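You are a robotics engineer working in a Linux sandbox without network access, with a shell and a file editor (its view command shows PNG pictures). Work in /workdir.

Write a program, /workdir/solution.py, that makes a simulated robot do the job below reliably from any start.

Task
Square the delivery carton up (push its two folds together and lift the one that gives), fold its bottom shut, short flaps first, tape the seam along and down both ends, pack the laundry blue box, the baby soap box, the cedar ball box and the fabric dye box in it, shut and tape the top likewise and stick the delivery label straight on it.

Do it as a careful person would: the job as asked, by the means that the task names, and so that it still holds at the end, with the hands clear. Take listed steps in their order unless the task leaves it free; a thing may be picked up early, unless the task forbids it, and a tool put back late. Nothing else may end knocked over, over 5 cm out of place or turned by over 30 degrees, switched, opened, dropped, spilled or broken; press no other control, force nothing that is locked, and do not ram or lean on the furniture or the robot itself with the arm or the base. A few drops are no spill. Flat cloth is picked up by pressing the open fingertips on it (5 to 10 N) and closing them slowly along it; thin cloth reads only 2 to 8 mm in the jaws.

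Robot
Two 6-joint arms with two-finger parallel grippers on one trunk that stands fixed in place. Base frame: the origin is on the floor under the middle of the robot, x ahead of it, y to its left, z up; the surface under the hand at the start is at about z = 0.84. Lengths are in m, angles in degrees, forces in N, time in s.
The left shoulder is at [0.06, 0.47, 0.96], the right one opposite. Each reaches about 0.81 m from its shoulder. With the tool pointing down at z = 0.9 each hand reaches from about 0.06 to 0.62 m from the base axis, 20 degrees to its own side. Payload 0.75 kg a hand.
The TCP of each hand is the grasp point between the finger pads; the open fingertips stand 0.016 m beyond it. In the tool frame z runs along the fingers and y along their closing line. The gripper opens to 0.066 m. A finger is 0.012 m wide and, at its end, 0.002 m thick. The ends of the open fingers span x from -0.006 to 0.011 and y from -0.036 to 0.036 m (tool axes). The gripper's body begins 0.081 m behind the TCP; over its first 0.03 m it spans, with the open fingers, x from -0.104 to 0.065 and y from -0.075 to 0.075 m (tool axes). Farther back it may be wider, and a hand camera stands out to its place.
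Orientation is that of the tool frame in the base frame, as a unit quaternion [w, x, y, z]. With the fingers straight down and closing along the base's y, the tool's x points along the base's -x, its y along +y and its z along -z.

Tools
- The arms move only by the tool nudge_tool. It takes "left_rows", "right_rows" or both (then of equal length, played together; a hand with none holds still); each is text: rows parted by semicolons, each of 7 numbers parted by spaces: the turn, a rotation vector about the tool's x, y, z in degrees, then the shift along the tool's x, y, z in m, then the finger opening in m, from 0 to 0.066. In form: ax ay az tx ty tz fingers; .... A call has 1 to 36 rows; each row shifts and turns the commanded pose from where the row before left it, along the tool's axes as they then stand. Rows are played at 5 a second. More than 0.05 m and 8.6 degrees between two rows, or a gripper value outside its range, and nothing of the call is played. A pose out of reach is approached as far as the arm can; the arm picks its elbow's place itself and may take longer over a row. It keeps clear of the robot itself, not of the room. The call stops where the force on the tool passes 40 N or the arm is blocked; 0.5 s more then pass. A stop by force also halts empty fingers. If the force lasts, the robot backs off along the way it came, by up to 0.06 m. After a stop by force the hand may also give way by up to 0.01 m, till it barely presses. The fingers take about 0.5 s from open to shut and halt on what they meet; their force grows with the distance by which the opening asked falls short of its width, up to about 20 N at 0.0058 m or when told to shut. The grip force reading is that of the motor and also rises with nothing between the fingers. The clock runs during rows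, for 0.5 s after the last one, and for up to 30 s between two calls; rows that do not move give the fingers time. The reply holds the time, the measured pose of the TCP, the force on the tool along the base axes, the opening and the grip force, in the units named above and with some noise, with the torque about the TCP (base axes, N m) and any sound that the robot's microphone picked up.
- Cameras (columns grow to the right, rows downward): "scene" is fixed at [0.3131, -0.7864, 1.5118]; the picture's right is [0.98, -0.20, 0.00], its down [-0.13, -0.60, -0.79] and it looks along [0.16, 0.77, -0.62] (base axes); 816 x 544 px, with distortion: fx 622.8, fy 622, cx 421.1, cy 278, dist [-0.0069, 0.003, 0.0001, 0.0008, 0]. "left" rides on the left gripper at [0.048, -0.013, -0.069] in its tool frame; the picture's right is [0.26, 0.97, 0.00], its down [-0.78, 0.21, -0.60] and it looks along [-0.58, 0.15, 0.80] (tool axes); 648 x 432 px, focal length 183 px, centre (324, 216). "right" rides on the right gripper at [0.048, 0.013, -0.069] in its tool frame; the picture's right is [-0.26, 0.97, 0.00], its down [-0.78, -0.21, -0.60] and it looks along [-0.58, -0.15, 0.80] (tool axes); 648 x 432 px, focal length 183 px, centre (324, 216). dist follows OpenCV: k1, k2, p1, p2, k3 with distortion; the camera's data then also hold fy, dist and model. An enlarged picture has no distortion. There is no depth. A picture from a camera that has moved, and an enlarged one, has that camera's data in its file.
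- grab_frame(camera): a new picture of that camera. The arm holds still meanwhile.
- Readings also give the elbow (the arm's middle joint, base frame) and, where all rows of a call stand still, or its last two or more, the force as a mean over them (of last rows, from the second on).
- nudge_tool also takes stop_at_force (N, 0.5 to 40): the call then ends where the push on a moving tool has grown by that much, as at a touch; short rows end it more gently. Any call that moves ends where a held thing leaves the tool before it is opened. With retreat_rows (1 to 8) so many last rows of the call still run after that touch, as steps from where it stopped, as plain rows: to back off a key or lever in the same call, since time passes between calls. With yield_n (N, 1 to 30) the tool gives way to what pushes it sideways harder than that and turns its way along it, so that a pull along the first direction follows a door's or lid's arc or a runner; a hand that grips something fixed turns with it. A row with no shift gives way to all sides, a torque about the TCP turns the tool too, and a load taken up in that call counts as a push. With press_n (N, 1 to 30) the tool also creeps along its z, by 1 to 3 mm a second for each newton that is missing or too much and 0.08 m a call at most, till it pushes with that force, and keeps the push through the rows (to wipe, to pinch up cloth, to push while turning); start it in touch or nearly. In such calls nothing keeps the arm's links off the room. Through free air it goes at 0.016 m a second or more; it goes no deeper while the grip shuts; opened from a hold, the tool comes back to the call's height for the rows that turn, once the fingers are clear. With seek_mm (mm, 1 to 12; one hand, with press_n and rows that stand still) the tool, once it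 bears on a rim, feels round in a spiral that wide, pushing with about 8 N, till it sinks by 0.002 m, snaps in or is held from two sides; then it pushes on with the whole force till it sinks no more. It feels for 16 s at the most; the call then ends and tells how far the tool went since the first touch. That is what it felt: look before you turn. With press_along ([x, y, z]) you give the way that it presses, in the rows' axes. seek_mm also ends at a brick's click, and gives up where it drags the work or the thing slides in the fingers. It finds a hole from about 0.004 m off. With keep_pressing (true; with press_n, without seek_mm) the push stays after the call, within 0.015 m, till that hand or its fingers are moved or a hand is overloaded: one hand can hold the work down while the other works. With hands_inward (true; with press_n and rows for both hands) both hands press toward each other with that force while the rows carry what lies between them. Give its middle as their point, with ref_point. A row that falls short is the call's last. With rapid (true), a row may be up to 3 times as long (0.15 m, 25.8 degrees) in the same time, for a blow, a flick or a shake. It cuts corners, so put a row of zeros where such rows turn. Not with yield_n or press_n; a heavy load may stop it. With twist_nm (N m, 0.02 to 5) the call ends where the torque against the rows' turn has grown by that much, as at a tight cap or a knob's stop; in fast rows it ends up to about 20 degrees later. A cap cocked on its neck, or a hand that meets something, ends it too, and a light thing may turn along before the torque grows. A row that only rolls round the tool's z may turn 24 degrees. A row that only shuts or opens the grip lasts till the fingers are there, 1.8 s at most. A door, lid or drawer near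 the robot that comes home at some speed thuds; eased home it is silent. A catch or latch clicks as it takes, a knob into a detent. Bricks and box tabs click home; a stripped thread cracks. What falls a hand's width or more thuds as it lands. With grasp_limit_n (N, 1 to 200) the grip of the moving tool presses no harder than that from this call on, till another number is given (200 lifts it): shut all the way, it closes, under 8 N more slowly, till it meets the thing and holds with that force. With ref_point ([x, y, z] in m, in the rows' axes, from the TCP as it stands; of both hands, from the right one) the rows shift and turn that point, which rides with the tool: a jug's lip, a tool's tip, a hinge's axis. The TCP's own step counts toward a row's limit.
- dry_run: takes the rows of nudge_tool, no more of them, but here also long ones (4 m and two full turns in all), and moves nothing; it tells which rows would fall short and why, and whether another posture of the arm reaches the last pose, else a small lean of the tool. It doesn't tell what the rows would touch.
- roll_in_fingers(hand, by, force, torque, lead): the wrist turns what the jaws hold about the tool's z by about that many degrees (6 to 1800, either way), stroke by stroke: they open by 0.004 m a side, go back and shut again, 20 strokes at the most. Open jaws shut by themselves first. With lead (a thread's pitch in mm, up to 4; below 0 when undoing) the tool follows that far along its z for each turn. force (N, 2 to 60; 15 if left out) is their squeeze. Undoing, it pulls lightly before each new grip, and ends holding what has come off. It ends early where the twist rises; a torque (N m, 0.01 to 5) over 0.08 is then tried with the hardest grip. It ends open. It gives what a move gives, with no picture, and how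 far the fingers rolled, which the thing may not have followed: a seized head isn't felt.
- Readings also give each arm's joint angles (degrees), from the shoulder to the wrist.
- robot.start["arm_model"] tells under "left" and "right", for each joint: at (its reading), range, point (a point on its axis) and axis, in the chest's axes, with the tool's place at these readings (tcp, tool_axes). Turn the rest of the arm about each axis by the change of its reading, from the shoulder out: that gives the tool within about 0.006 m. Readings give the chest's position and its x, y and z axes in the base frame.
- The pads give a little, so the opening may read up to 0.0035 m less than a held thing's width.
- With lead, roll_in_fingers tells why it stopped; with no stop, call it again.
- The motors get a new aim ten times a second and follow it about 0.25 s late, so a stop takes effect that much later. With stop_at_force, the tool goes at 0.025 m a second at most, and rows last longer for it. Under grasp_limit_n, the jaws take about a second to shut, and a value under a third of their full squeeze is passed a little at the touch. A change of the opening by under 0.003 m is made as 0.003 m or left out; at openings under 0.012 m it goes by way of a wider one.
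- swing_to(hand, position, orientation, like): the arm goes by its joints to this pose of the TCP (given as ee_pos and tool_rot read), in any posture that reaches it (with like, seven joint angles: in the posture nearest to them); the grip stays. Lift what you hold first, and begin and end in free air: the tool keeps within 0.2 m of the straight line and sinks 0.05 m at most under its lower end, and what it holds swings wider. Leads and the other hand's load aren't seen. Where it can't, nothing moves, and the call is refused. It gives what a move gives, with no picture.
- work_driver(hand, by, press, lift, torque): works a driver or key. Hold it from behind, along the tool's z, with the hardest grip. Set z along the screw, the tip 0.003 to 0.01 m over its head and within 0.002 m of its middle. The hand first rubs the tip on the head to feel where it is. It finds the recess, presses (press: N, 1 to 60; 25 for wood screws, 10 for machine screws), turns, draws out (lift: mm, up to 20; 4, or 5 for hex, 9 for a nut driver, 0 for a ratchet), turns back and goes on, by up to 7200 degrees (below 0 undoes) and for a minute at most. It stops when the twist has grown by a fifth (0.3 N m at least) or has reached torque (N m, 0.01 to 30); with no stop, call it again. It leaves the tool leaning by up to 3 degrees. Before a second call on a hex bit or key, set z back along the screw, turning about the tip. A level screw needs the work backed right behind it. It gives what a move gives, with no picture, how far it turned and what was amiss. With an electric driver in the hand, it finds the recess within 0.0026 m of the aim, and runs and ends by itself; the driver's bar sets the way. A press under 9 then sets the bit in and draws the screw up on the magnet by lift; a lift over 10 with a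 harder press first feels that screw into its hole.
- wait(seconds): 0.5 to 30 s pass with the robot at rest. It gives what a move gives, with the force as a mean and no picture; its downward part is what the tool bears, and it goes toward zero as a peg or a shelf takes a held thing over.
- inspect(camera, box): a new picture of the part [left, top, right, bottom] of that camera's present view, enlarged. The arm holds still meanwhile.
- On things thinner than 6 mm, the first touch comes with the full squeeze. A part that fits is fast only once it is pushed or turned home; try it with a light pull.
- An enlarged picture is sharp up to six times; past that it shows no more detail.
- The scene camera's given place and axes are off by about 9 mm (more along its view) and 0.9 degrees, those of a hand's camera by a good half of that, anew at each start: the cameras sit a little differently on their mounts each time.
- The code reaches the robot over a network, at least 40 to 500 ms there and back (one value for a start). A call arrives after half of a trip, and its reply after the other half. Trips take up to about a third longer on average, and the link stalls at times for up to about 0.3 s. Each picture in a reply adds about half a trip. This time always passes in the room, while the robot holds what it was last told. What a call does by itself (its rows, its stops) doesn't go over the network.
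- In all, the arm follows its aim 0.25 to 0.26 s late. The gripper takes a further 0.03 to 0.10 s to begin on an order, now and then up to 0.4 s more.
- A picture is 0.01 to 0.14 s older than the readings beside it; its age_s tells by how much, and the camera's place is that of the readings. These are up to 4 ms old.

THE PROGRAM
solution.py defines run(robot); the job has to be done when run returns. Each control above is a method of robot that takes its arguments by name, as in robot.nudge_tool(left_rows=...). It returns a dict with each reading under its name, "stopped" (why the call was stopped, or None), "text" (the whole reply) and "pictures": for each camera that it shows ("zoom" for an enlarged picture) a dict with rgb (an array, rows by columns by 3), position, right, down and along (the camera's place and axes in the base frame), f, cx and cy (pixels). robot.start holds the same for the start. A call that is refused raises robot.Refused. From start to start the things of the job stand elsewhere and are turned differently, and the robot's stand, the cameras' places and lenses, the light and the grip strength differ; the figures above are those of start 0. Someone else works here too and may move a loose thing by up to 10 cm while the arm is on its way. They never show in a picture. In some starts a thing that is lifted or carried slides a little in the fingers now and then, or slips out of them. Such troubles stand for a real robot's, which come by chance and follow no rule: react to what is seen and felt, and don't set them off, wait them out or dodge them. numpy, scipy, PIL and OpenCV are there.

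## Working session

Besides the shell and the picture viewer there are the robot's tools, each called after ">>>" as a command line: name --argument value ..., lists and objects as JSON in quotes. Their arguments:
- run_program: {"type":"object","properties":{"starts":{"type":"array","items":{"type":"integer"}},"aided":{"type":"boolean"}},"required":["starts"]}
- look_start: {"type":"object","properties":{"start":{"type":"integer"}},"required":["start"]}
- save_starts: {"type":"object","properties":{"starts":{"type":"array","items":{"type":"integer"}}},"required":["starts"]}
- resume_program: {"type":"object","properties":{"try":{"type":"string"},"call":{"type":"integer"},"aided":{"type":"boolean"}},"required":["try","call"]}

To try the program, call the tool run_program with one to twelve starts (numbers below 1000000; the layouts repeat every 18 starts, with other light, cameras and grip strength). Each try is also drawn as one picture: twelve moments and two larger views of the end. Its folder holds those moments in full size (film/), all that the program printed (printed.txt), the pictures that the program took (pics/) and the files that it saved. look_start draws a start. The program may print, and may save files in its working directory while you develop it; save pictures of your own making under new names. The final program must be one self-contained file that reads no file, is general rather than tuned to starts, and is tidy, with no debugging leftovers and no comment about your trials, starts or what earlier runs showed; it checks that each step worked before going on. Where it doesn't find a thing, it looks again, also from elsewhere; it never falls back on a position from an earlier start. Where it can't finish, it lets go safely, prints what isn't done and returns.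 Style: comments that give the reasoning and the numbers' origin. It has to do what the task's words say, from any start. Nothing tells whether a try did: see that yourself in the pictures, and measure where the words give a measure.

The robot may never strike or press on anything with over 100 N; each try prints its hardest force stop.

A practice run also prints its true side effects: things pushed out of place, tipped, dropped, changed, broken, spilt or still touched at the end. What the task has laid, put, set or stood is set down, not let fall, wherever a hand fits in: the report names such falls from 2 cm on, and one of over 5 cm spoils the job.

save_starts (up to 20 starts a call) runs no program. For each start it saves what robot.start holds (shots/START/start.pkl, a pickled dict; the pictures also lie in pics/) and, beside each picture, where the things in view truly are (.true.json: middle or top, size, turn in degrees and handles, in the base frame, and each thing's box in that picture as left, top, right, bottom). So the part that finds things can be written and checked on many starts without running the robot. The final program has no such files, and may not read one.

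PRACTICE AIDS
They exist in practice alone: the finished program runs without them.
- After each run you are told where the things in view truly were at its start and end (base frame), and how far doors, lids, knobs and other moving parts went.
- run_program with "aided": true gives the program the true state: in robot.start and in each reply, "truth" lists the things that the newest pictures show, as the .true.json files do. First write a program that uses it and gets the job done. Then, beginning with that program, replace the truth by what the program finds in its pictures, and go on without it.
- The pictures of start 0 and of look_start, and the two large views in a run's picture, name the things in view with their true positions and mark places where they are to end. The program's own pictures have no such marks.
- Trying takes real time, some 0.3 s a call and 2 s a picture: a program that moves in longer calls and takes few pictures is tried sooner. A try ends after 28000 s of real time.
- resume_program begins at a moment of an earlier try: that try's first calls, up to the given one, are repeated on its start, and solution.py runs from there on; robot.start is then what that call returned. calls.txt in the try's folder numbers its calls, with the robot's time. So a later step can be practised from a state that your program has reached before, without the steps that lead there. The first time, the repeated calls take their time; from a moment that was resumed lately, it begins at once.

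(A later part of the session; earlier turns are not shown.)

View /tmp/m1.png

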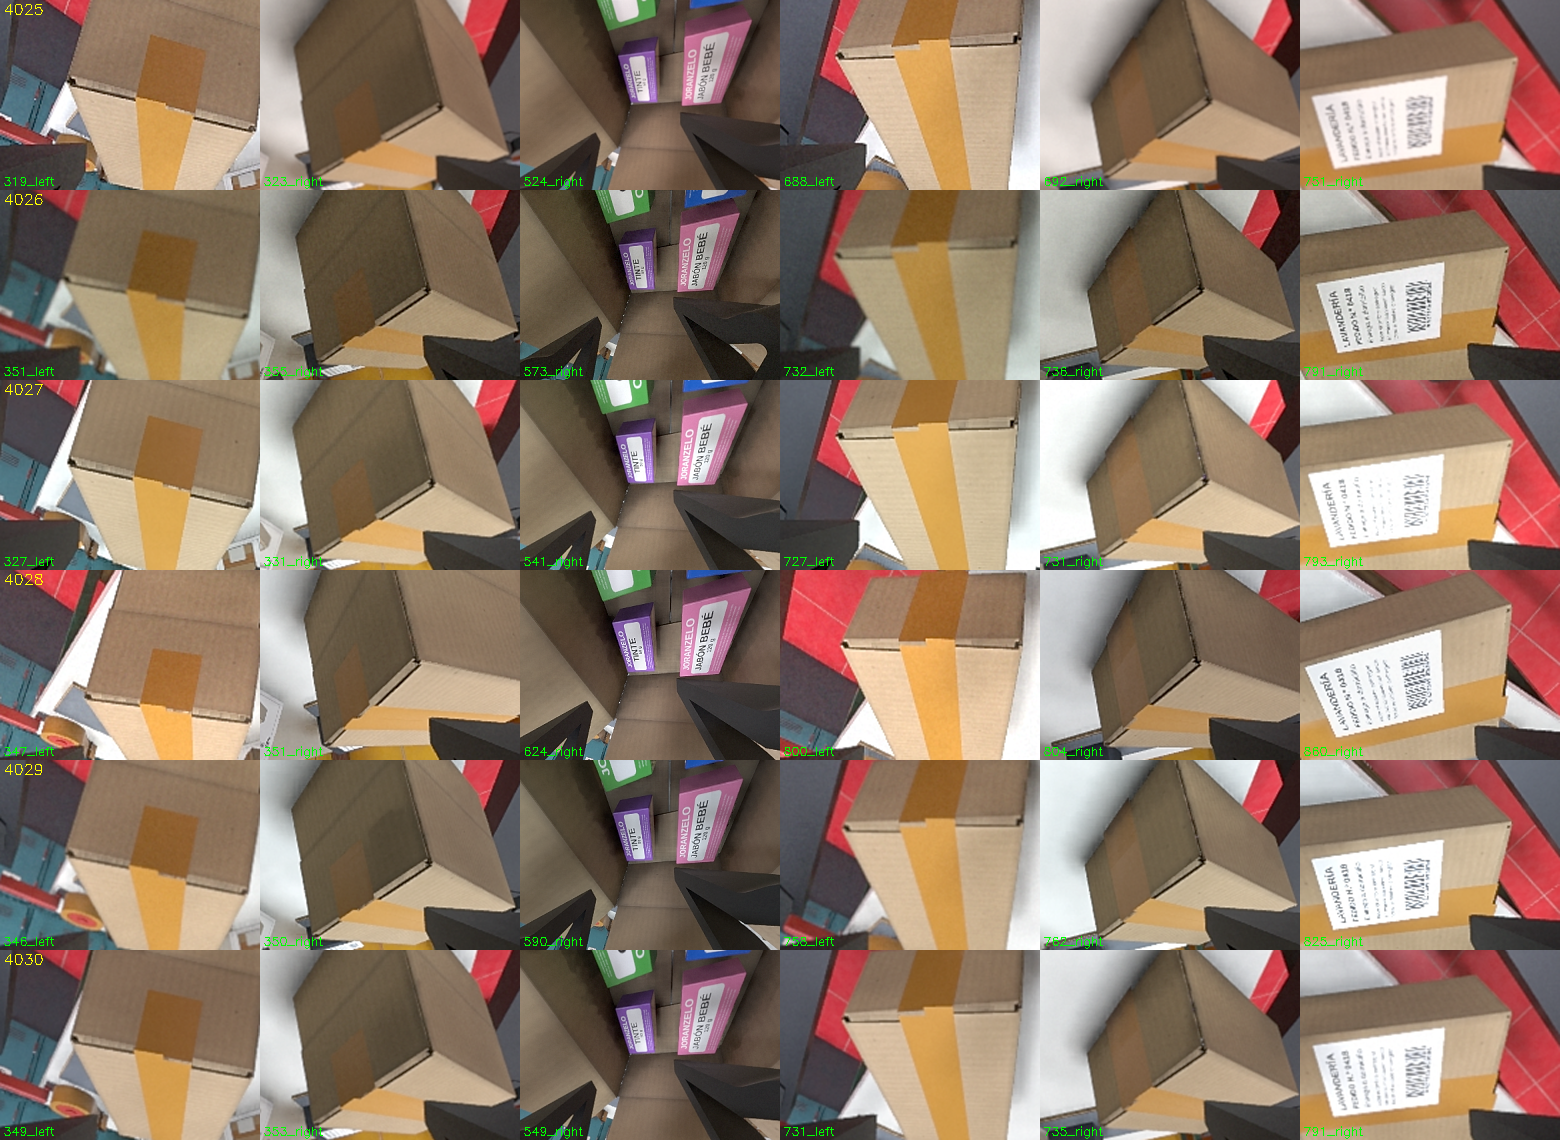

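View /tmp/m2.png

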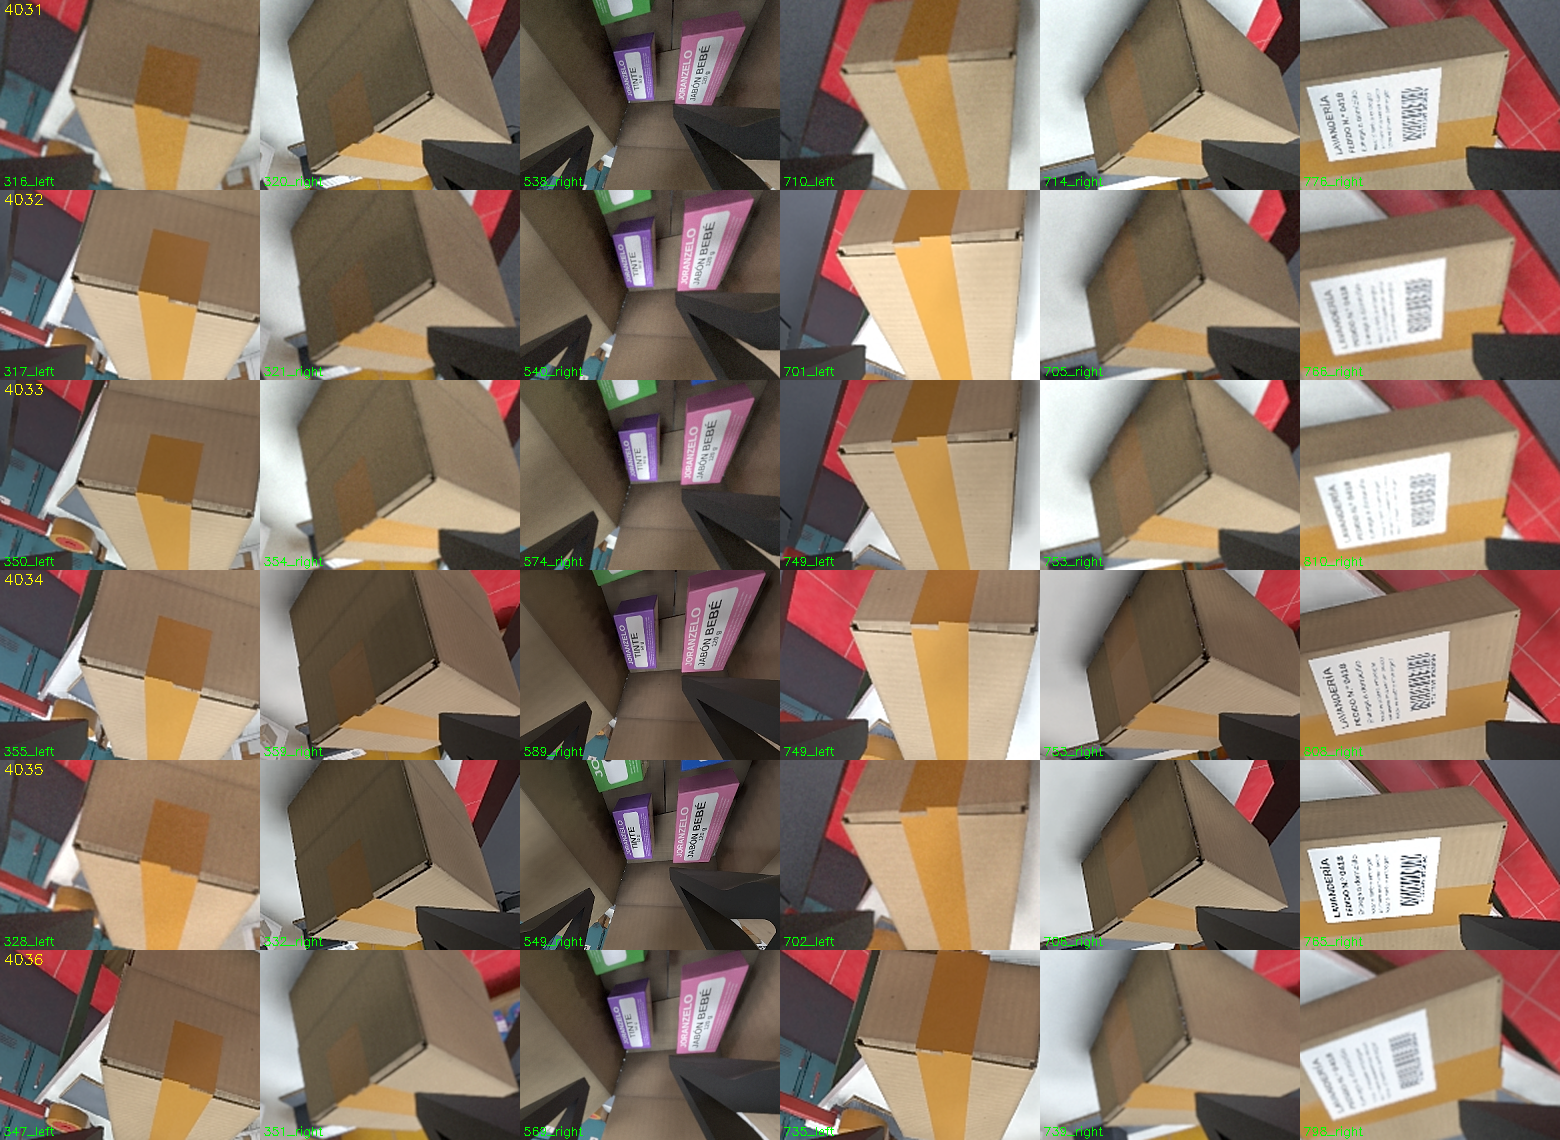

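>>> run_program --starts '[4037,4038,4039,4040,4041,4042,4046,4054,4064,4072,4051,4059]'

```text
start 4037: the program ran to its end; ended at 1284 s after 850 calls; force stops 0; side effects: none; picture: runs/155_start4037/film.png
truly, at the start (base frame, m): delivery carton middle [0.445, -0.065, 0.842], turned -90.0 degrees; laundry blue box middle [0.435, 0.25, 0.869], turned -90.0 degrees; delivery carton inside top [0.4, -0.065, 0.918], turned -90.0 degrees; baby soap box middle [0.435, 0.14, 0.868], turned -90.0 degrees; cedar ball box middle [0.35, 0.25, 0.87], turned -90.0 degrees; fabric dye box middle [0.35, 0.14, 0.867], turned -90.0 degrees; delivery label middle [0.56, 0.195, 0.926], turned -90.0 degrees; delivery carton left bottom flap middle [0.36, -0.03, 0.848], turned to 0.0 degrees (shut 90.0, open 0.0); delivery carton front bottom flap middle [0.356, -0.065, 0.842], turned to 0.0 degrees (shut 90.0, open 0.0); delivery carton back bottom flap middle [0.356, -0.215, 0.851], turned to 0.0 degrees (shut 90.0, open 0.0); delivery carton left wall middle [0.445, -0.03, 0.848], turned to 2.0 degrees (shut 90.0, open 0.0); goods board middle [0.48, 0.195, 0.845], turned -90.0 degrees; delivery carton right bottom flap middle [0.36, -0.25, 0.844], turned to -0.0 degrees (shut 90.0, open 0.0); delivery carton back wall middle [0.445, -0.215, 0.851], turned to 178.0 degrees (shut 90.0, open 0.0); label feeder middle [0.586, 0.195, 0.888], turned -90.0 degrees; delivery carton right wall middle [0.445, -0.25, 0.844], turned to 2.0 degrees (shut 90.0, open 0.0)
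truly, at the end (base frame, m): delivery carton middle [0.281, -0.175, 0.892], turned 134.0 degrees; delivery label middle [0.314, -0.144, 0.945], turned -133.0 degrees; red tape gun middle [0.474, -0.429, 0.88], turned -2.0 degrees; tape gun board middle [0.478, -0.432, 0.845], turned -93.0 degrees; delivery carton left top flap middle [0.384, -0.173, 0.939], turned to 89.8 degrees (shut 90.0, open 0.0); delivery carton left wall middle [0.411, -0.199, 0.892], turned to 87.4 degrees (shut 90.0, open 0.0); delivery carton front top flap middle [0.308, -0.148, 0.943], turned to 90.1 degrees (shut 90.0, open 0.0); goods board middle [0.48, 0.195, 0.845], turned -90.0 degrees
truly, parts that move: delivery carton left bottom flap turns from 90 (shut) to 0 (open) degrees: 0 at the start, 0 to 155.6 on the way, 89.7 at the end; delivery carton front bottom flap turns from 90 (shut) to 0 (open) degrees: 0 at the start, -0.1 to 90.3 on the way, 90 at the end; delivery carton back bottom flap turns from 90 (shut) to 0 (open) degrees: 0 at the start, 0 to 90.3 on the way, 90 at the end; delivery carton left wall turns from 90 (shut) to 0 (open) degrees: 2 at the start, 2 to 132.5 on the way, 87.4 at the end; delivery carton right bottom flap turns from 90 (shut) to 0 (open) degrees: -0 at the start, -0 to 148.7 on the way, 89.7 at the end; delivery carton back wall turns from 90 (shut) to 0 (open) degrees: 178 at the start, 47.5 to 178 on the way, 92.6 at the end; delivery carton right wall turns from 90 (shut) to 0 (open) degrees: 2 at the start, 2 to 88.5 on the way, 87.4 at the end; delivery carton left top flap turns from 90 (shut) to 0 (open) degrees: 0 at the start, 0 to 111.5 on the way, 89.8 at the end
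pack the laundry blue box: what the left hand held has slipped out

start 4038: the program ran to its end; ended at 1154 s after 753 calls; force stops 0; side effects: none; picture: runs/155_start4038/film.png
truly, at the start (base frame, m): delivery carton middle [0.445, -0.015, 0.842], turned -90.0 degrees; laundry blue box middle [0.436, 0.287, 0.869], turned -88.0 degrees; delivery carton inside top [0.4, -0.015, 0.918], turned -90.0 degrees; baby soap box middle [0.439, 0.177, 0.868], turned -88.0 degrees; cedar ball box middle [0.351, 0.284, 0.87], turned -88.0 degrees; fabric dye box middle [0.354, 0.174, 0.867], turned -88.0 degrees; delivery label middle [0.563, 0.235, 0.926], turned -88.0 degrees; delivery carton front bottom flap middle [0.356, -0.015, 0.842], turned to 0.0 degrees (shut 90.0, open 0.0); delivery carton left bottom flap middle [0.36, 0.02, 0.848], turned to 0.0 degrees (shut 90.0, open 0.0); delivery carton back bottom flap middle [0.356, -0.165, 0.851], turned to 0.0 degrees (shut 90.0, open 0.0); delivery carton left wall middle [0.445, 0.02, 0.848], turned to 2.0 degrees (shut 90.0, open 0.0); delivery carton back wall middle [0.445, -0.165, 0.851], turned to 178.0 degrees (shut 90.0, open 0.0); delivery carton left top flap middle [0.53, 0.02, 0.848], turned to 0.0 degrees (shut 90.0, open 0.0); delivery carton front top flap middle [0.534, -0.015, 0.842], turned to 0.0 degrees (shut 90.0, open 0.0); delivery carton back top flap middle [0.534, -0.165, 0.851], turned to 0.0 degrees (shut 90.0, open 0.0); goods board middle [0.483, 0.233, 0.845], turned -88.0 degrees
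truly, at the end (base frame, m): delivery carton middle [0.286, -0.155, 0.892], turned 135.0 degrees; delivery label middle [0.32, -0.125, 0.945], turned -133.0 degrees; red tape gun middle [0.476, -0.378, 0.88], turned 2.0 degrees; tape gun board middle [0.477, -0.381, 0.845], turned -89.0 degrees; delivery carton left wall middle [0.417, -0.178, 0.892], turned to 87.5 degrees (shut 90.0, open 0.0); goods board middle [0.483, 0.233, 0.845], turned -88.0 degrees; delivery carton front top flap middle [0.313, -0.128, 0.943], turned to 90.2 degrees (shut 90.0, open 0.0)
truly, parts that move: delivery carton front bottom flap turns from 90 (shut) to 0 (open) degrees: 0 at the start, -0.5 to 90.4 on the way, 90 at the end; delivery carton left bottom flap turns from 90 (shut) to 0 (open) degrees: 0 at the start, 0 to 150.8 on the way, 89.7 at the end; delivery carton back bottom flap turns from 90 (shut) to 0 (open) degrees: 0 at the start, 0 to 90.3 on the way, 90 at the end; delivery carton left wall turns from 90 (shut) to 0 (open) degrees: 2 at the start, 2 to 132.7 on the way, 87.5 at the end; delivery carton back wall turns from 90 (shut) to 0 (open) degrees: 178 at the start, 47.3 to 178 on the way, 92.5 at the end; delivery carton left top flap turns from 90 (shut) to 0 (open) degrees: 0 at the start, 0 to 110.6 on the way, 89.8 at the end; delivery carton front top flap turns from 90 (shut) to 0 (open) degrees: 0 at the start, -60.7 to 90.3 on the way, 90.2 at the end; delivery carton back top flap turns from 90 (shut) to 0 (open) degrees: 0 at the start, -71 to 90.6 on the way, 90.1 at the end

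start 4039: the program ran to its end; ended at 1230 s after 712 calls; force stops 0; side effects: none; picture: runs/155_start4039/film.png
truly, at the start (base frame, m): delivery carton middle [0.445, -0.115, 0.842], turned -90.0 degrees; laundry blue box middle [0.429, 0.194, 0.869], turned -91.0 degrees; delivery carton inside top [0.4, -0.115, 0.918], turned -90.0 degrees; baby soap box middle [0.428, 0.084, 0.868], turned -91.0 degrees; cedar ball box middle [0.344, 0.195, 0.87], turned -91.0 degrees; fabric dye box middle [0.343, 0.085, 0.867], turned -91.0 degrees; delivery label middle [0.554, 0.137, 0.926], turned -91.0 degrees; delivery carton front bottom flap middle [0.356, -0.115, 0.842], turned to 0.0 degrees (shut 90.0, open 0.0); delivery carton left bottom flap middle [0.36, -0.08, 0.848], turned to 0.0 degrees (shut 90.0, open 0.0); delivery carton back bottom flap middle [0.356, -0.265, 0.851], turned to 0.0 degrees (shut 90.0, open 0.0); delivery carton left wall middle [0.445, -0.08, 0.848], turned to 2.0 degrees (shut 90.0, open 0.0); delivery carton back wall middle [0.445, -0.265, 0.851], turned to 178.0 degrees (shut 90.0, open 0.0); delivery carton front top flap middle [0.534, -0.115, 0.842], turned to 0.0 degrees (shut 90.0, open 0.0); delivery carton left top flap middle [0.53, -0.08, 0.848], turned to 0.0 degrees (shut 90.0, open 0.0); delivery carton back top flap middle [0.534, -0.265, 0.851], turned to 0.0 degrees (shut 90.0, open 0.0); red tape gun middle [0.457, -0.489, 0.88], turned 0.0 degrees
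truly, at the end (base frame, m): delivery carton middle [0.277, -0.171, 0.892], turned 133.0 degrees; delivery label middle [0.312, -0.144, 0.945], turned -136.0 degrees; red tape gun middle [0.455, -0.488, 0.88], turned 0.0 degrees; tape gun board middle [0.458, -0.491, 0.845], turned -90.0 degrees; delivery carton front top flap middle [0.305, -0.145, 0.943], turned to 90.1 degrees (shut 90.0, open 0.0)
truly, parts that move: delivery carton front bottom flap turns from 90 (shut) to 0 (open) degrees: 0 at the start, -0.1 to 90.5 on the way, 90.1 at the end; delivery carton left bottom flap turns from 90 (shut) to 0 (open) degrees: 0 at the start, 0 to 153.7 on the way, 89.7 at the end; delivery carton back bottom flap turns from 90 (shut) to 0 (open) degrees: 0 at the start, 0 to 90.6 on the way, 90.1 at the end; delivery carton left wall turns from 90 (shut) to 0 (open) degrees: 2 at the start, 2 to 133.2 on the way, 89 at the end; delivery carton back wall turns from 90 (shut) to 0 (open) degrees: 178 at the start, 46.8 to 178 on the way, 91 at the end; delivery carton front top flap turns from 90 (shut) to 0 (open) degrees: 0 at the start, -62.8 to 90.3 on the way, 90.1 at the end; delivery carton left top flap turns from 90 (shut) to 0 (open) degrees: 0 at the start, 0 to 110.8 on the way, 89.8 at the end; delivery carton back top flap turns from 90 (shut) to 0 (open) degrees: 0 at the start, -68.2 to 90.6 on the way, 90.1 at the end

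start 4040: the program ran to its end; ended at 1328 s after 711 calls; force stops 0; side effects: none; picture: runs/155_start4040/film.png
truly, at the start (base frame, m): delivery carton middle [0.445, -0.115, 0.842], turned -90.0 degrees; laundry blue box middle [0.435, 0.2, 0.869], turned -90.0 degrees; delivery carton inside top [0.4, -0.115, 0.918], turned -90.0 degrees; baby soap box middle [0.435, 0.09, 0.868], turned -90.0 degrees; cedar ball box middle [0.35, 0.2, 0.87], turned -90.0 degrees; fabric dye box middle [0.35, 0.09, 0.867], turned -90.0 degrees; delivery label middle [0.56, 0.145, 0.926], turned -90.0 degrees; delivery carton front bottom flap middle [0.356, -0.115, 0.842], turned to 0.0 degrees (shut 90.0, open 0.0); delivery carton left bottom flap middle [0.36, -0.08, 0.848], turned to 0.0 degrees (shut 90.0, open 0.0); delivery carton back bottom flap middle [0.356, -0.265, 0.851], turned to 0.0 degrees (shut 90.0, open 0.0); delivery carton left wall middle [0.445, -0.08, 0.848], turned to 2.0 degrees (shut 90.0, open 0.0); delivery carton back wall middle [0.445, -0.265, 0.851], turned to 178.0 degrees (shut 90.0, open 0.0); delivery carton left top flap middle [0.53, -0.08, 0.848], turned to 0.0 degrees (shut 90.0, open 0.0); delivery carton front top flap middle [0.534, -0.115, 0.842], turned to 0.0 degrees (shut 90.0, open 0.0); delivery carton back top flap middle [0.534, -0.265, 0.851], turned to 0.0 degrees (shut 90.0, open 0.0); goods board middle [0.48, 0.145, 0.845], turned -90.0 degrees
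truly, at the end (base frame, m): delivery carton middle [0.28, -0.173, 0.892], turned 134.0 degrees; delivery label middle [0.312, -0.145, 0.945], turned -135.0 degrees; red tape gun middle [0.477, -0.494, 0.88], turned -1.0 degrees; tape gun board middle [0.48, -0.495, 0.845], turned -90.0 degrees; delivery carton front top flap middle [0.308, -0.147, 0.943], turned to 90.1 degrees (shut 90.0, open 0.0)
truly, parts that move: delivery carton front bottom flap turns from 90 (shut) to 0 (open) degrees: 0 at the start, -0.1 to 90.3 on the way, 90.1 at the end; delivery carton left bottom flap turns from 90 (shut) to 0 (open) degrees: 0 at the start, -0.1 to 150.5 on the way, 89.7 at the end; delivery carton back bottom flap turns from 90 (shut) to 0 (open) degrees: 0 at the start, 0 to 90.4 on the way, 90 at the end; delivery carton left wall turns from 90 (shut) to 0 (open) degrees: 2 at the start, 2 to 133.4 on the way, 87.5 at the end; delivery carton back wall turns from 90 (shut) to 0 (open) degrees: 178 at the start, 46.6 to 178 on the way, 92.5 at the end; delivery carton left top flap turns from 90 (shut) to 0 (open) degrees: 0 at the start, 0 to 110.6 on the way, 89.8 at the end; delivery carton front top flap turns from 90 (shut) to 0 (open) degrees: 0 at the start, -60 to 90.3 on the way, 90.1 at the end; delivery carton back top flap turns from 90 (shut) to 0 (open) degrees: 0 at the start, -70.8 to 90.5 on the way, 90 at the end

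start 4041: the program ran to its end; ended at 1090 s after 769 calls; force stops 0; side effects: none; picture: runs/155_start4041/film.png
truly, at the start (base frame, m): delivery carton middle [0.445, -0.115, 0.842], turned -90.0 degrees; laundry blue box middle [0.434, 0.192, 0.869], turned -91.0 degrees; delivery carton inside top [0.4, -0.115, 0.918], turned -90.0 degrees; baby soap box middle [0.431, 0.082, 0.868], turned -91.0 degrees; cedar ball box middle [0.349, 0.195, 0.87], turned -91.0 degrees; fabric dye box middle [0.347, 0.085, 0.867], turned -91.0 degrees; delivery label middle [0.558, 0.134, 0.926], turned -91.0 degrees; delivery carton front bottom flap middle [0.356, -0.115, 0.842], turned to 0.0 degrees (shut 90.0, open 0.0); delivery carton left bottom flap middle [0.36, -0.08, 0.848], turned to 0.0 degrees (shut 90.0, open 0.0); delivery carton back bottom flap middle [0.356, -0.265, 0.851], turned to 0.0 degrees (shut 90.0, open 0.0); delivery carton left wall middle [0.445, -0.08, 0.848], turned to 2.0 degrees (shut 90.0, open 0.0); delivery carton back wall middle [0.445, -0.265, 0.851], turned to 178.0 degrees (shut 90.0, open 0.0); delivery carton left top flap middle [0.53, -0.08, 0.848], turned to 0.0 degrees (shut 90.0, open 0.0); delivery carton front top flap middle [0.534, -0.115, 0.842], turned to 0.0 degrees (shut 90.0, open 0.0); delivery carton back top flap middle [0.534, -0.265, 0.851], turned to 0.0 degrees (shut 90.0, open 0.0); goods board middle [0.478, 0.136, 0.845], turned -91.0 degrees
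truly, at the end (base frame, m): delivery carton middle [0.276, -0.184, 0.892], turned 132.0 degrees; delivery label middle [0.308, -0.158, 0.945], turned -137.0 degrees; red tape gun middle [0.46, -0.481, 0.88], turned 2.0 degrees; tape gun board middle [0.46, -0.485, 0.845], turned -89.0 degrees; delivery carton front top flap middle [0.304, -0.158, 0.943], turned to 90.1 degrees (shut 90.0, open 0.0)
truly, parts that move: delivery carton front bottom flap turns from 90 (shut) to 0 (open) degrees: 0 at the start, -0.1 to 90.4 on the way, 90 at the end; delivery carton left bottom flap turns from 90 (shut) to 0 (open) degrees: 0 at the start, 0 to 151.1 on the way, 89.7 at the end; delivery carton back bottom flap turns from 90 (shut) to 0 (open) degrees: 0 at the start, 0 to 90.4 on the way, 90 at the end; delivery carton left wall turns from 90 (shut) to 0 (open) degrees: 2 at the start, 2 to 132.2 on the way, 87.5 at the end; delivery carton back wall turns from 90 (shut) to 0 (open) degrees: 178 at the start, 47.8 to 178 on the way, 92.5 at the end; delivery carton left top flap turns from 90 (shut) to 0 (open) degrees: 0 at the start, 0 to 110.1 on the way, 89.8 at the end; delivery carton front top flap turns from 90 (shut) to 0 (open) degrees: 0 at the start, -60.6 to 90.3 on the way, 90.1 at the end; delivery carton back top flap turns from 90 (shut) to 0 (open) degrees: 0 at the start, -72.2 to 90.4 on the way, 90 at the end

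start 4042: the program ran to its end; ended at 1358 s after 778 calls; force stops 0; side effects: none; picture: runs/155_start4042/film.png
truly, at the start (base frame, m): delivery carton middle [0.495, -0.065, 0.842], turned -90.0 degrees; laundry blue box middle [0.485, 0.25, 0.869], turned -90.0 degrees; delivery carton inside top [0.45, -0.065, 0.918], turned -90.0 degrees; baby soap box middle [0.485, 0.14, 0.868], turned -90.0 degrees; cedar ball box middle [0.4, 0.25, 0.87], turned -90.0 degrees; fabric dye box middle [0.4, 0.14, 0.867], turned -90.0 degrees; delivery label middle [0.61, 0.195, 0.926], turned -90.0 degrees; delivery carton front bottom flap middle [0.406, -0.065, 0.842], turned to 0.0 degrees (shut 90.0, open 0.0); delivery carton left bottom flap middle [0.41, -0.03, 0.848], turned to 0.0 degrees (shut 90.0, open 0.0); delivery carton back bottom flap middle [0.406, -0.215, 0.851], turned to 0.0 degrees (shut 90.0, open 0.0); goods board middle [0.53, 0.195, 0.845], turned -90.0 degrees; delivery carton right bottom flap middle [0.41, -0.25, 0.844], turned to -0.0 degrees (shut 90.0, open 0.0); delivery carton left wall middle [0.495, -0.03, 0.848], turned to 2.0 degrees (shut 90.0, open 0.0); delivery carton back wall middle [0.495, -0.215, 0.851], turned to 178.0 degrees (shut 90.0, open 0.0); label feeder middle [0.636, 0.195, 0.888], turned -90.0 degrees; delivery carton right wall middle [0.495, -0.25, 0.844], turned to 2.0 degrees (shut 90.0, open 0.0)
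truly, at the end (base frame, m): delivery carton middle [0.328, -0.201, 0.892], turned 131.0 degrees; delivery label middle [0.361, -0.174, 0.945], turned -138.0 degrees; red tape gun middle [0.518, -0.44, 0.88], turned -4.0 degrees; tape gun board middle [0.516, -0.441, 0.845], turned -95.0 degrees; delivery carton left top flap middle [0.431, -0.204, 0.939], turned to 89.8 degrees (shut 90.0, open 0.0); delivery carton left wall middle [0.457, -0.231, 0.892], turned to 87.4 degrees (shut 90.0, open 0.0); delivery carton front top flap middle [0.357, -0.175, 0.943], turned to 90.2 degrees (shut 90.0, open 0.0)
truly, parts that move: delivery carton front bottom flap turns from 90 (shut) to 0 (open) degrees: 0 at the start, -0.1 to 90.4 on the way, 90 at the end; delivery carton left bottom flap turns from 90 (shut) to 0 (open) degrees: 0 at the start, 0 to 170.9 on the way, 89.7 at the end; delivery carton back bottom flap turns from 90 (shut) to 0 (open) degrees: 0 at the start, 0 to 90.4 on the way, 90 at the end; delivery carton right bottom flap turns from 90 (shut) to 0 (open) degrees: -0 at the start, -0 to 146.1 on the way, 89.7 at the end; delivery carton left wall turns from 90 (shut) to 0 (open) degrees: 2 at the start, 2 to 132.3 on the way, 87.4 at the end; delivery carton back wall turns from 90 (shut) to 0 (open) degrees: 178 at the start, 47.7 to 178 on the way, 92.6 at the end; delivery carton right wall turns from 90 (shut) to 0 (open) degrees: 2 at the start, 2 to 132.3 on the way, 87.4 at the end; delivery carton left top flap turns from 90 (shut) to 0 (open) degrees: 0 at the start, 0 to 111.2 on the way, 89.8 at the end

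start 4046: the program ran to its end; ended at 1183 s after 793 calls; force stops 0; side effects: none; picture: runs/155_start4046/film.png
truly, at the start (base frame, m): laundry blue box middle [0.485, 0.143, 0.869], turned -91.0 degrees; delivery carton inside top [0.45, -0.165, 0.918], turned -90.0 degrees; baby soap box middle [0.483, 0.033, 0.868], turned -91.0 degrees; cedar ball box middle [0.4, 0.145, 0.87], turned -91.0 degrees; fabric dye box middle [0.398, 0.035, 0.867], turned -91.0 degrees; delivery label middle [0.609, 0.086, 0.926], turned -91.0 degrees; delivery carton back bottom flap middle [0.406, -0.315, 0.851], turned to 0.0 degrees (shut 90.0, open 0.0); delivery carton front bottom flap middle [0.406, -0.165, 0.842], turned to 0.0 degrees (shut 90.0, open 0.0); delivery carton left bottom flap middle [0.41, -0.13, 0.848], turned to 0.0 degrees (shut 90.0, open 0.0); delivery carton right bottom flap middle [0.41, -0.35, 0.844], turned to -0.0 degrees (shut 90.0, open 0.0); delivery carton back wall middle [0.495, -0.315, 0.851], turned to 178.0 degrees (shut 90.0, open 0.0); delivery carton left wall middle [0.495, -0.13, 0.848], turned to 2.0 degrees (shut 90.0, open 0.0); delivery carton right wall middle [0.495, -0.35, 0.844], turned to 2.0 degrees (shut 90.0, open 0.0); delivery carton back top flap middle [0.584, -0.315, 0.851], turned to 0.0 degrees (shut 90.0, open 0.0); delivery carton front top flap middle [0.584, -0.165, 0.842], turned to 0.0 degrees (shut 90.0, open 0.0); goods board middle [0.529, 0.088, 0.845], turned -91.0 degrees
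truly, at the end (base frame, m): delivery carton middle [0.332, -0.228, 0.892], turned 133.0 degrees; delivery label middle [0.364, -0.202, 0.945], turned -137.0 degrees; red tape gun middle [0.515, -0.514, 0.88], turned 1.0 degrees; tape gun board middle [0.52, -0.519, 0.845], turned -90.0 degrees; delivery carton left top flap middle [0.435, -0.229, 0.939], turned to 89.8 degrees (shut 90.0, open 0.0); delivery carton left wall middle [0.462, -0.256, 0.892], turned to 87.4 degrees (shut 90.0, open 0.0); delivery carton front top flap middle [0.36, -0.202, 0.943], turned to 90.2 degrees (shut 90.0, open 0.0); delivery carton back top flap middle [0.412, -0.145, 0.943], turned to 90.1 degrees (shut 90.0, open 0.0)
truly, parts that move: delivery carton back bottom flap turns from 90 (shut) to 0 (open) degrees: 0 at the start, 0 to 90.3 on the way, 90 at the end; delivery carton front bottom flap turns from 90 (shut) to 0 (open) degrees: 0 at the start, -0.1 to 90.3 on the way, 90 at the end; delivery carton left bottom flap turns from 90 (shut) to 0 (open) degrees: 0 at the start, 0 to 154.7 on the way, 89.7 at the end; delivery carton right bottom flap turns from 90 (shut) to 0 (open) degrees: -0 at the start, -0 to 146.4 on the way, 89.7 at the end; delivery carton back wall turns from 90 (shut) to 0 (open) degrees: 178 at the start, 46.7 to 178 on the way, 92.6 at the end; delivery carton left wall turns from 90 (shut) to 0 (open) degrees: 2 at the start, 2 to 133.3 on the way, 87.4 at the end; delivery carton right wall turns from 90 (shut) to 0 (open) degrees: 2 at the start, 2 to 89.8 on the way, 87.4 at the end; delivery carton back top flap turns from 90 (shut) to 0 (open) degrees: 0 at the start, -67.9 to 90.5 on the way, 90.1 at the end

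start 4054: the program ran to its end; ended at 574 s after 373 calls; force stops 0; side effects: none; picture: runs/155_start4054/film.png
truly, at the start (base frame, m): laundry blue box middle [0.535, 0.15, 0.869], turned -90.0 degrees; delivery carton inside top [0.5, -0.165, 0.918], turned -90.0 degrees; baby soap box middle [0.535, 0.04, 0.868], turned -90.0 degrees; cedar ball box middle [0.45, 0.15, 0.87], turned -90.0 degrees; fabric dye box middle [0.45, 0.04, 0.867], turned -90.0 degrees; delivery label middle [0.66, 0.095, 0.926], turned -90.0 degrees; delivery carton front bottom flap middle [0.456, -0.165, 0.842], turned to 0.0 degrees (shut 90.0, open 0.0); delivery carton left bottom flap middle [0.46, -0.13, 0.848], turned to 0.0 degrees (shut 90.0, open 0.0); delivery carton back bottom flap middle [0.456, -0.315, 0.851], turned to 0.0 degrees (shut 90.0, open 0.0); delivery carton right bottom flap middle [0.46, -0.35, 0.844], turned to -0.0 degrees (shut 90.0, open 0.0); delivery carton left wall middle [0.545, -0.13, 0.848], turned to 2.0 degrees (shut 90.0, open 0.0); delivery carton back wall middle [0.545, -0.315, 0.851], turned to 178.0 degrees (shut 90.0, open 0.0); delivery carton right wall middle [0.545, -0.35, 0.844], turned to 2.0 degrees (shut 90.0, open 0.0); delivery carton left top flap middle [0.63, -0.13, 0.848], turned to 0.0 degrees (shut 90.0, open 0.0); delivery carton front top flap middle [0.634, -0.165, 0.842], turned to 0.0 degrees (shut 90.0, open 0.0); delivery carton back top flap middle [0.634, -0.315, 0.851], turned to 0.0 degrees (shut 90.0, open 0.0)
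truly, at the end (base frame, m): delivery carton middle [0.382, -0.222, 0.892], turned 131.0 degrees; laundry blue box middle [0.535, 0.15, 0.869], turned -90.0 degrees; baby soap box middle [0.535, 0.04, 0.868], turned -90.0 degrees; cedar ball box middle [0.45, 0.15, 0.87], turned -90.0 degrees; fabric dye box middle [0.45, 0.04, 0.867], turned -90.0 degrees; delivery label middle [0.66, 0.095, 0.926], turned -90.0 degrees; red tape gun middle [0.566, -0.543, 0.88], turned 1.0 degrees; tape gun board middle [0.565, -0.545, 0.845], turned -89.0 degrees; delivery carton front top flap middle [0.382, -0.222, 0.981], turned to -0.1 degrees (shut 90.0, open 0.0); delivery carton left top flap middle [0.511, -0.254, 0.977], turned to 1.1 degrees (shut 90.0, open 0.0); delivery carton left wall middle [0.511, -0.254, 0.892], turned to 87.4 degrees (shut 90.0, open 0.0); delivery carton left bottom flap middle [0.485, -0.227, 0.846], turned to 90.0 degrees (shut 90.0, open 0.0)
truly, parts that move: delivery carton front bottom flap turns from 90 (shut) to 0 (open) degrees: 0 at the start, -0.1 to 90.3 on the way, 90.3 at the end; delivery carton left bottom flap turns from 90 (shut) to 0 (open) degrees: 0 at the start, 0 to 153.6 on the way, 90 at the end; delivery carton back bottom flap turns from 90 (shut) to 0 (open) degrees: 0 at the start, 0 to 90.3 on the way, 90 at the end; delivery carton right bottom flap turns from 90 (shut) to 0 (open) degrees: -0 at the start, -0 to 151.8 on the way, 90 at the end; delivery carton left wall turns from 90 (shut) to 0 (open) degrees: 2 at the start, 2 to 133 on the way, 87.4 at the end; delivery carton back wall turns from 90 (shut) to 0 (open) degrees: 178 at the start, 47 to 178 on the way, 92.6 at the end; delivery carton right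 wall turns from 90 (shut) to 0 (open) degrees: 2 at the start, 2 to 89.3 on the way, 87.4 at the end; delivery carton left top flap turns from 90 (shut) to 0 (open) degrees: 0 at the start, 0 to 1.1 on the way, 1.1 at the end
Stopped, because a move was stopped: hand out of reach, approached as far as the arm can: row 1 (row 1: joint 2, 5, 6 at its end (1 is at the shoulder); short by 0.0 m and 5.0 degrees). Not done: turn the carton over, spread the long top flaps, pack the laundry blue box, pack the baby soap box, pack the cedar ball box, pack the fabric dye box, fold the short top flaps, fold the long top flaps, tape the top, put the tape gun back, stick the label on.

start 4064: the program ran to its end; ended at 1549 s after 907 calls; force stops 0; side effects: none; picture: runs/155_start4064/film.png
truly, at the start (base frame, m): laundry blue box middle [0.485, 0.143, 0.869], turned -91.0 degrees; delivery carton inside top [0.45, -0.165, 0.918], turned -90.0 degrees; cedar ball box middle [0.4, 0.145, 0.87], turned -91.0 degrees; fabric dye box middle [0.398, 0.035, 0.867], turned -91.0 degrees; delivery label middle [0.609, 0.086, 0.926], turned -91.0 degrees; delivery carton left bottom flap middle [0.41, -0.13, 0.848], turned to 0.0 degrees (shut 90.0, open 0.0); delivery carton front bottom flap middle [0.406, -0.165, 0.842], turned to 0.0 degrees (shut 90.0, open 0.0); delivery carton back bottom flap middle [0.406, -0.315, 0.851], turned to 0.0 degrees (shut 90.0, open 0.0); delivery carton left wall middle [0.495, -0.13, 0.848], turned to 2.0 degrees (shut 90.0, open 0.0); delivery carton back wall middle [0.495, -0.315, 0.851], turned to 178.0 degrees (shut 90.0, open 0.0); delivery carton left top flap middle [0.58, -0.13, 0.848], turned to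 0.0 degrees (shut 90.0, open 0.0); delivery carton front top flap middle [0.584, -0.165, 0.842], turned to 0.0 degrees (shut 90.0, open 0.0); delivery carton back top flap middle [0.584, -0.315, 0.851], turned to 0.0 degrees (shut 90.0, open 0.0); goods board middle [0.529, 0.088, 0.845], turned -91.0 degrees
truly, at the end (base frame, m): delivery carton middle [0.329, -0.225, 0.892], turned 133.0 degrees; delivery label middle [0.361, -0.198, 0.945], turned -136.0 degrees; red tape gun middle [0.516, -0.516, 0.88], turned 0.0 degrees; tape gun board middle [0.52, -0.519, 0.845], turned -90.0 degrees; delivery carton left top flap middle [0.433, -0.226, 0.939], turned to 89.8 degrees (shut 90.0, open 0.0); delivery carton left wall middle [0.459, -0.253, 0.892], turned to 88.1 degrees (shut 90.0, open 0.0); delivery carton front top flap middle [0.357, -0.199, 0.943], turned to 90.1 degrees (shut 90.0, open 0.0); delivery carton back top flap middle [0.41, -0.143, 0.943], turned to 90.0 degrees (shut 90.0, open 0.0)
truly, parts that move: delivery carton left bottom flap turns from 90 (shut) to 0 (open) degrees: 0 at the start, 0 to 153.6 on the way, 89.7 at the end; delivery carton front bottom flap turns from 90 (shut) to 0 (open) degrees: 0 at the start, -0.1 to 90.4 on the way, 90 at the end; delivery carton back bottom flap turns from 90 (shut) to 0 (open) degrees: 0 at the start, 0 to 90.4 on the way, 90 at the end; delivery carton left wall turns from 90 (shut) to 0 (open) degrees: 2 at the start, 2 to 132.6 on the way, 88.1 at the end; delivery carton back wall turns from 90 (shut) to 0 (open) degrees: 178 at the start, 47.4 to 178 on the way, 91.9 at the end; delivery carton left top flap turns from 90 (shut) to 0 (open) degrees: 0 at the start, 0 to 110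 on the way, 89.8 at the end; delivery carton front top flap turns from 90 (shut) to 0 (open) degrees: 0 at the start, -62.2 to 90.3 on the way, 90.1 at the end; delivery carton back top flap turns from 90 (shut) to 0 (open) degrees: 0 at the start, -66.7 to 90.6 on the way, 90 at the end

start 4072: the program ran to its end; ended at 1104 s after 735 calls; force stops 0; side effects: none; picture: runs/155_start4072/film.png
truly, at the start (base frame, m): delivery carton middle [0.545, -0.165, 0.842], turned -90.0 degrees; laundry blue box middle [0.535, 0.15, 0.869], turned -90.0 degrees; delivery carton inside top [0.5, -0.165, 0.918], turned -90.0 degrees; baby soap box middle [0.535, 0.04, 0.868], turned -90.0 degrees; cedar ball box middle [0.45, 0.15, 0.87], turned -90.0 degrees; fabric dye box middle [0.45, 0.04, 0.867], turned -90.0 degrees; delivery label middle [0.66, 0.095, 0.926], turned -90.0 degrees; delivery carton left bottom flap middle [0.46, -0.13, 0.848], turned to 0.0 degrees (shut 90.0, open 0.0); delivery carton front bottom flap middle [0.456, -0.165, 0.842], turned to 0.0 degrees (shut 90.0, open 0.0); delivery carton back bottom flap middle [0.456, -0.315, 0.851], turned to 0.0 degrees (shut 90.0, open 0.0); delivery carton left wall middle [0.545, -0.13, 0.848], turned to 2.0 degrees (shut 90.0, open 0.0); delivery carton back wall middle [0.545, -0.315, 0.851], turned to 178.0 degrees (shut 90.0, open 0.0); delivery carton left top flap middle [0.63, -0.13, 0.848], turned to 0.0 degrees (shut 90.0, open 0.0); delivery carton front top flap middle [0.634, -0.165, 0.842], turned to 0.0 degrees (shut 90.0, open 0.0); delivery carton back top flap middle [0.634, -0.315, 0.851], turned to 0.0 degrees (shut 90.0, open 0.0); goods board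 middle [0.58, 0.095, 0.845], turned -90.0 degrees
truly, at the end (base frame, m): delivery carton middle [0.378, -0.224, 0.892], turned 131.0 degrees; delivery label middle [0.41, -0.198, 0.945], turned -138.0 degrees; red tape gun middle [0.563, -0.542, 0.88], turned 0.0 degrees; tape gun board middle [0.565, -0.545, 0.845], turned -89.0 degrees; delivery carton front top flap middle [0.407, -0.199, 0.943], turned to 90.1 degrees (shut 90.0, open 0.0); delivery carton left wall middle [0.507, -0.255, 0.892], turned to 87.5 degrees (shut 90.0, open 0.0); delivery carton back top flap middle [0.461, -0.143, 0.943], turned to 90.1 degrees (shut 90.0, open 0.0)
truly, parts that move: delivery carton left bottom flap turns from 90 (shut) to 0 (open) degrees: 0 at the start, 0 to 156.1 on the way, 89.7 at the end; delivery carton front bottom flap turns from 90 (shut) to 0 (open) degrees: 0 at the start, -0.1 to 90.3 on the way, 90.1 at the end; delivery carton back bottom flap turns from 90 (shut) to 0 (open) degrees: 0 at the start, 0 to 90.4 on the way, 90 at the end; delivery carton left wall turns from 90 (shut) to 0 (open) degrees: 2 at the start, 2 to 133 on the way, 87.5 at the end; delivery carton back wall turns from 90 (shut) to 0 (open) degrees: 178 at the start, 47 to 178 on the way, 92.5 at the end; delivery carton left top flap turns from 90 (shut) to 0 (open) degrees: 0 at the start, 0 to 112.5 on the way, 89.8 at the end; delivery carton front top flap turns from 90 (shut) to 0 (open) degrees: 0 at the start, -59.3 to 90.3 on the way, 90.1 at the end; delivery carton back top flap turns from 90 (shut) to 0 (open) degrees: 0 at the start, -63.7 to 90.5 on the way, 90.1 at the end

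start 4051: the program ran to its end; ended at 1958 s after 994 calls; force stops 0; side effects: none; picture: runs/155_start4051/film.png
truly, at the start (base frame, m): laundry blue box middle [0.427, 0.199, 0.869], turned -90.0 degrees; delivery carton inside top [0.4, -0.115, 0.918], turned -90.0 degrees; baby soap box middle [0.427, 0.089, 0.868], turned -90.0 degrees; cedar ball box middle [0.342, 0.2, 0.87], turned -90.0 degrees; fabric dye box middle [0.342, 0.09, 0.867], turned -90.0 degrees; delivery label middle [0.552, 0.143, 0.926], turned -90.0 degrees; delivery carton left bottom flap middle [0.36, -0.08, 0.848], turned to 0.0 degrees (shut 90.0, open 0.0); delivery carton front bottom flap middle [0.356, -0.115, 0.842], turned to 0.0 degrees (shut 90.0, open 0.0); delivery carton left wall middle [0.445, -0.08, 0.848], turned to 2.0 degrees (shut 90.0, open 0.0); delivery carton back bottom flap middle [0.356, -0.265, 0.851], turned to 0.0 degrees (shut 90.0, open 0.0); delivery carton right bottom flap middle [0.36, -0.3, 0.844], turned to -0.0 degrees (shut 90.0, open 0.0); delivery carton back wall middle [0.445, -0.265, 0.851], turned to 178.0 degrees (shut 90.0, open 0.0); delivery carton left top flap middle [0.53, -0.08, 0.848], turned to 0.0 degrees (shut 90.0, open 0.0); delivery carton front top flap middle [0.534, -0.115, 0.842], turned to 0.0 degrees (shut 90.0, open 0.0); goods board middle [0.472, 0.144, 0.845], turned -90.0 degrees; delivery carton right wall middle [0.445, -0.3, 0.844], turned to 2.0 degrees (shut 90.0, open 0.0)
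truly, at the end (base frame, m): delivery carton middle [0.284, -0.175, 0.892], turned 136.0 degrees; delivery label middle [0.316, -0.143, 0.945], turned -133.0 degrees; red tape gun middle [0.46, -0.467, 0.88], turned -4.0 degrees; tape gun board middle [0.463, -0.47, 0.845], turned -95.0 degrees; delivery carton left wall middle [0.415, -0.196, 0.892], turned to 87.5 degrees (shut 90.0, open 0.0); delivery carton front top flap middle [0.31, -0.148, 0.943], turned to 90.1 degrees (shut 90.0, open 0.0)
truly, parts that move: delivery carton left bottom flap turns from 90 (shut) to 0 (open) degrees: 0 at the start, 0 to 149.2 on the way, 89.7 at the end; delivery carton front bottom flap turns from 90 (shut) to 0 (open) degrees: 0 at the start, -0.1 to 90.4 on the way, 90 at the end; delivery carton left wall turns from 90 (shut) to 0 (open) degrees: 2 at the start, 2 to 133 on the way, 87.5 at the end; delivery carton back bottom flap turns from 90 (shut) to 0 (open) degrees: 0 at the start, 0 to 90.4 on the way, 90 at the end; delivery carton right bottom flap turns from 90 (shut) to 0 (open) degrees: -0 at the start, -0 to 154.3 on the way, 89.7 at the end; delivery carton back wall turns from 90 (shut) to 0 (open) degrees: 178 at the start, 47 to 178 on the way, 92.5 at the end; delivery carton left top flap turns from 90 (shut) to 0 (open) degrees: 0 at the start, 0 to 110 on the way, 89.8 at the end; delivery carton front top flap turns from 90 (shut) to 0 (open) degrees: 0 at the start, -61.3 to 90.3 on the way, 90.1 at the end
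tape the bottom: the carton is no longer under the left hand
tape the bottom: the carton is no longer under the left hand
tape the bottom: the carton is no longer under the left hand
tape the bottom: the carton is no longer under the left hand
tape the bottom: the carton is no longer under the left hand

start 4059: the program ran to its end; ended at 866 s after 560 calls; force stops 0; side effects: pc carton front bottom is still touched; picture: runs/155_start4059/film.png
truly, at the start (base frame, m): delivery carton middle [0.445, -0.115, 0.842], turned -90.0 degrees; laundry blue box middle [0.434, 0.192, 0.869], turned -91.0 degrees; delivery carton inside top [0.4, -0.115, 0.918], turned -90.0 degrees; baby soap box middle [0.431, 0.082, 0.868], turned -91.0 degrees; cedar ball box middle [0.349, 0.195, 0.87], turned -91.0 degrees; fabric dye box middle [0.347, 0.085, 0.867], turned -91.0 degrees; delivery label middle [0.558, 0.134, 0.926], turned -91.0 degrees; delivery carton front bottom flap middle [0.356, -0.115, 0.842], turned to 0.0 degrees (shut 90.0, open 0.0); delivery carton left bottom flap middle [0.36, -0.08, 0.848], turned to 0.0 degrees (shut 90.0, open 0.0); delivery carton back bottom flap middle [0.356, -0.265, 0.851], turned to 0.0 degrees (shut 90.0, open 0.0); delivery carton left wall middle [0.445, -0.08, 0.848], turned to 2.0 degrees (shut 90.0, open 0.0); delivery carton back wall middle [0.445, -0.265, 0.851], turned to 178.0 degrees (shut 90.0, open 0.0); delivery carton left top flap middle [0.53, -0.08, 0.848], turned to 0.0 degrees (shut 90.0, open 0.0); delivery carton front top flap middle [0.534, -0.115, 0.842], turned to 0.0 degrees (shut 90.0, open 0.0); delivery carton back top flap middle [0.534, -0.265, 0.851], turned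 to 0.0 degrees (shut 90.0, open 0.0); goods board middle [0.478, 0.136, 0.845], turned -91.0 degrees
truly, at the end (base frame, m): delivery carton middle [0.123, -0.233, 0.887], turned 68.0 degrees; laundry blue box middle [0.434, 0.192, 0.869], turned -91.0 degrees; delivery carton inside top [0.195, -0.262, 0.845], turned 68.0 degrees; baby soap box middle [0.431, 0.083, 0.868], turned -91.0 degrees; cedar ball box middle [0.349, 0.195, 0.87], turned -91.0 degrees; fabric dye box middle [0.347, 0.085, 0.867], turned -91.0 degrees; delivery label middle [0.558, 0.134, 0.926], turned -91.0 degrees; red tape gun middle [0.459, -0.481, 0.88], turned 2.0 degrees; tape gun board middle [0.46, -0.485, 0.845], turned -89.0 degrees; delivery carton back top flap middle [0.293, -0.297, 0.967], turned to -53.3 degrees (shut 90.0, open 0.0); delivery carton left top flap middle [0.15, -0.362, 0.973], turned to 1.1 degrees (shut 90.0, open 0.0); delivery carton left wall middle [0.153, -0.363, 0.888], turned to 87.4 degrees (shut 90.0, open 0.0); delivery carton back wall middle [0.267, -0.285, 0.892], turned to 92.6 degrees (shut 90.0, open 0.0); delivery carton left bottom flap middle [0.167, -0.326, 0.841], turned to 89.7 degrees (shut 90.0, open 0.0); delivery carton back bottom flap middle [0.234, -0.27, 0.84], turned to 89.2 degrees (shut 90.0, open 0.0); delivery carton right top flap middle [0.229, -0.171, 0.973], turned to 24.0 degrees (shut 90.0, open 0.0)
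truly, parts that move: delivery carton front bottom flap turns from 90 (shut) to 0 (open) degrees: 0 at the start, -0.1 to 90.4 on the way, 90 at the end; delivery carton left bottom flap turns from 90 (shut) to 0 (open) degrees: 0 at the start, 0 to 152.4 on the way, 89.7 at the end; delivery carton back bottom flap turns from 90 (shut) to 0 (open) degrees: 0 at the start, 0 to 90.3 on the way, 89.2 at the end; delivery carton left wall turns from 90 (shut) to 0 (open) degrees: 2 at the start, 2 to 132.8 on the way, 87.4 at the end; delivery carton back wall turns from 90 (shut) to 0 (open) degrees: 178 at the start, 47.2 to 178 on the way, 92.6 at the end; delivery carton left top flap turns from 90 (shut) to 0 (open) degrees: 0 at the start, 0 to 2.7 on the way, 1.1 at the end; delivery carton front top flap turns from 90 (shut) to 0 (open) degrees: 0 at the start, -41 to 1.4 on the way, -22 at the end; delivery carton back top flap turns from 90 (shut) to 0 (open) degrees: 0 at the start, -88.7 to 4.2 on the way, -53.3 at the end
Stopped, because the carton was not found as it should be. Not done: spread the long top flaps, pack the laundry blue box, pack the baby soap box, pack the cedar ball box, pack the fabric dye box, fold the short top flaps, fold the long top flaps, tape the top, put the tape gun back, stick the label on.
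```

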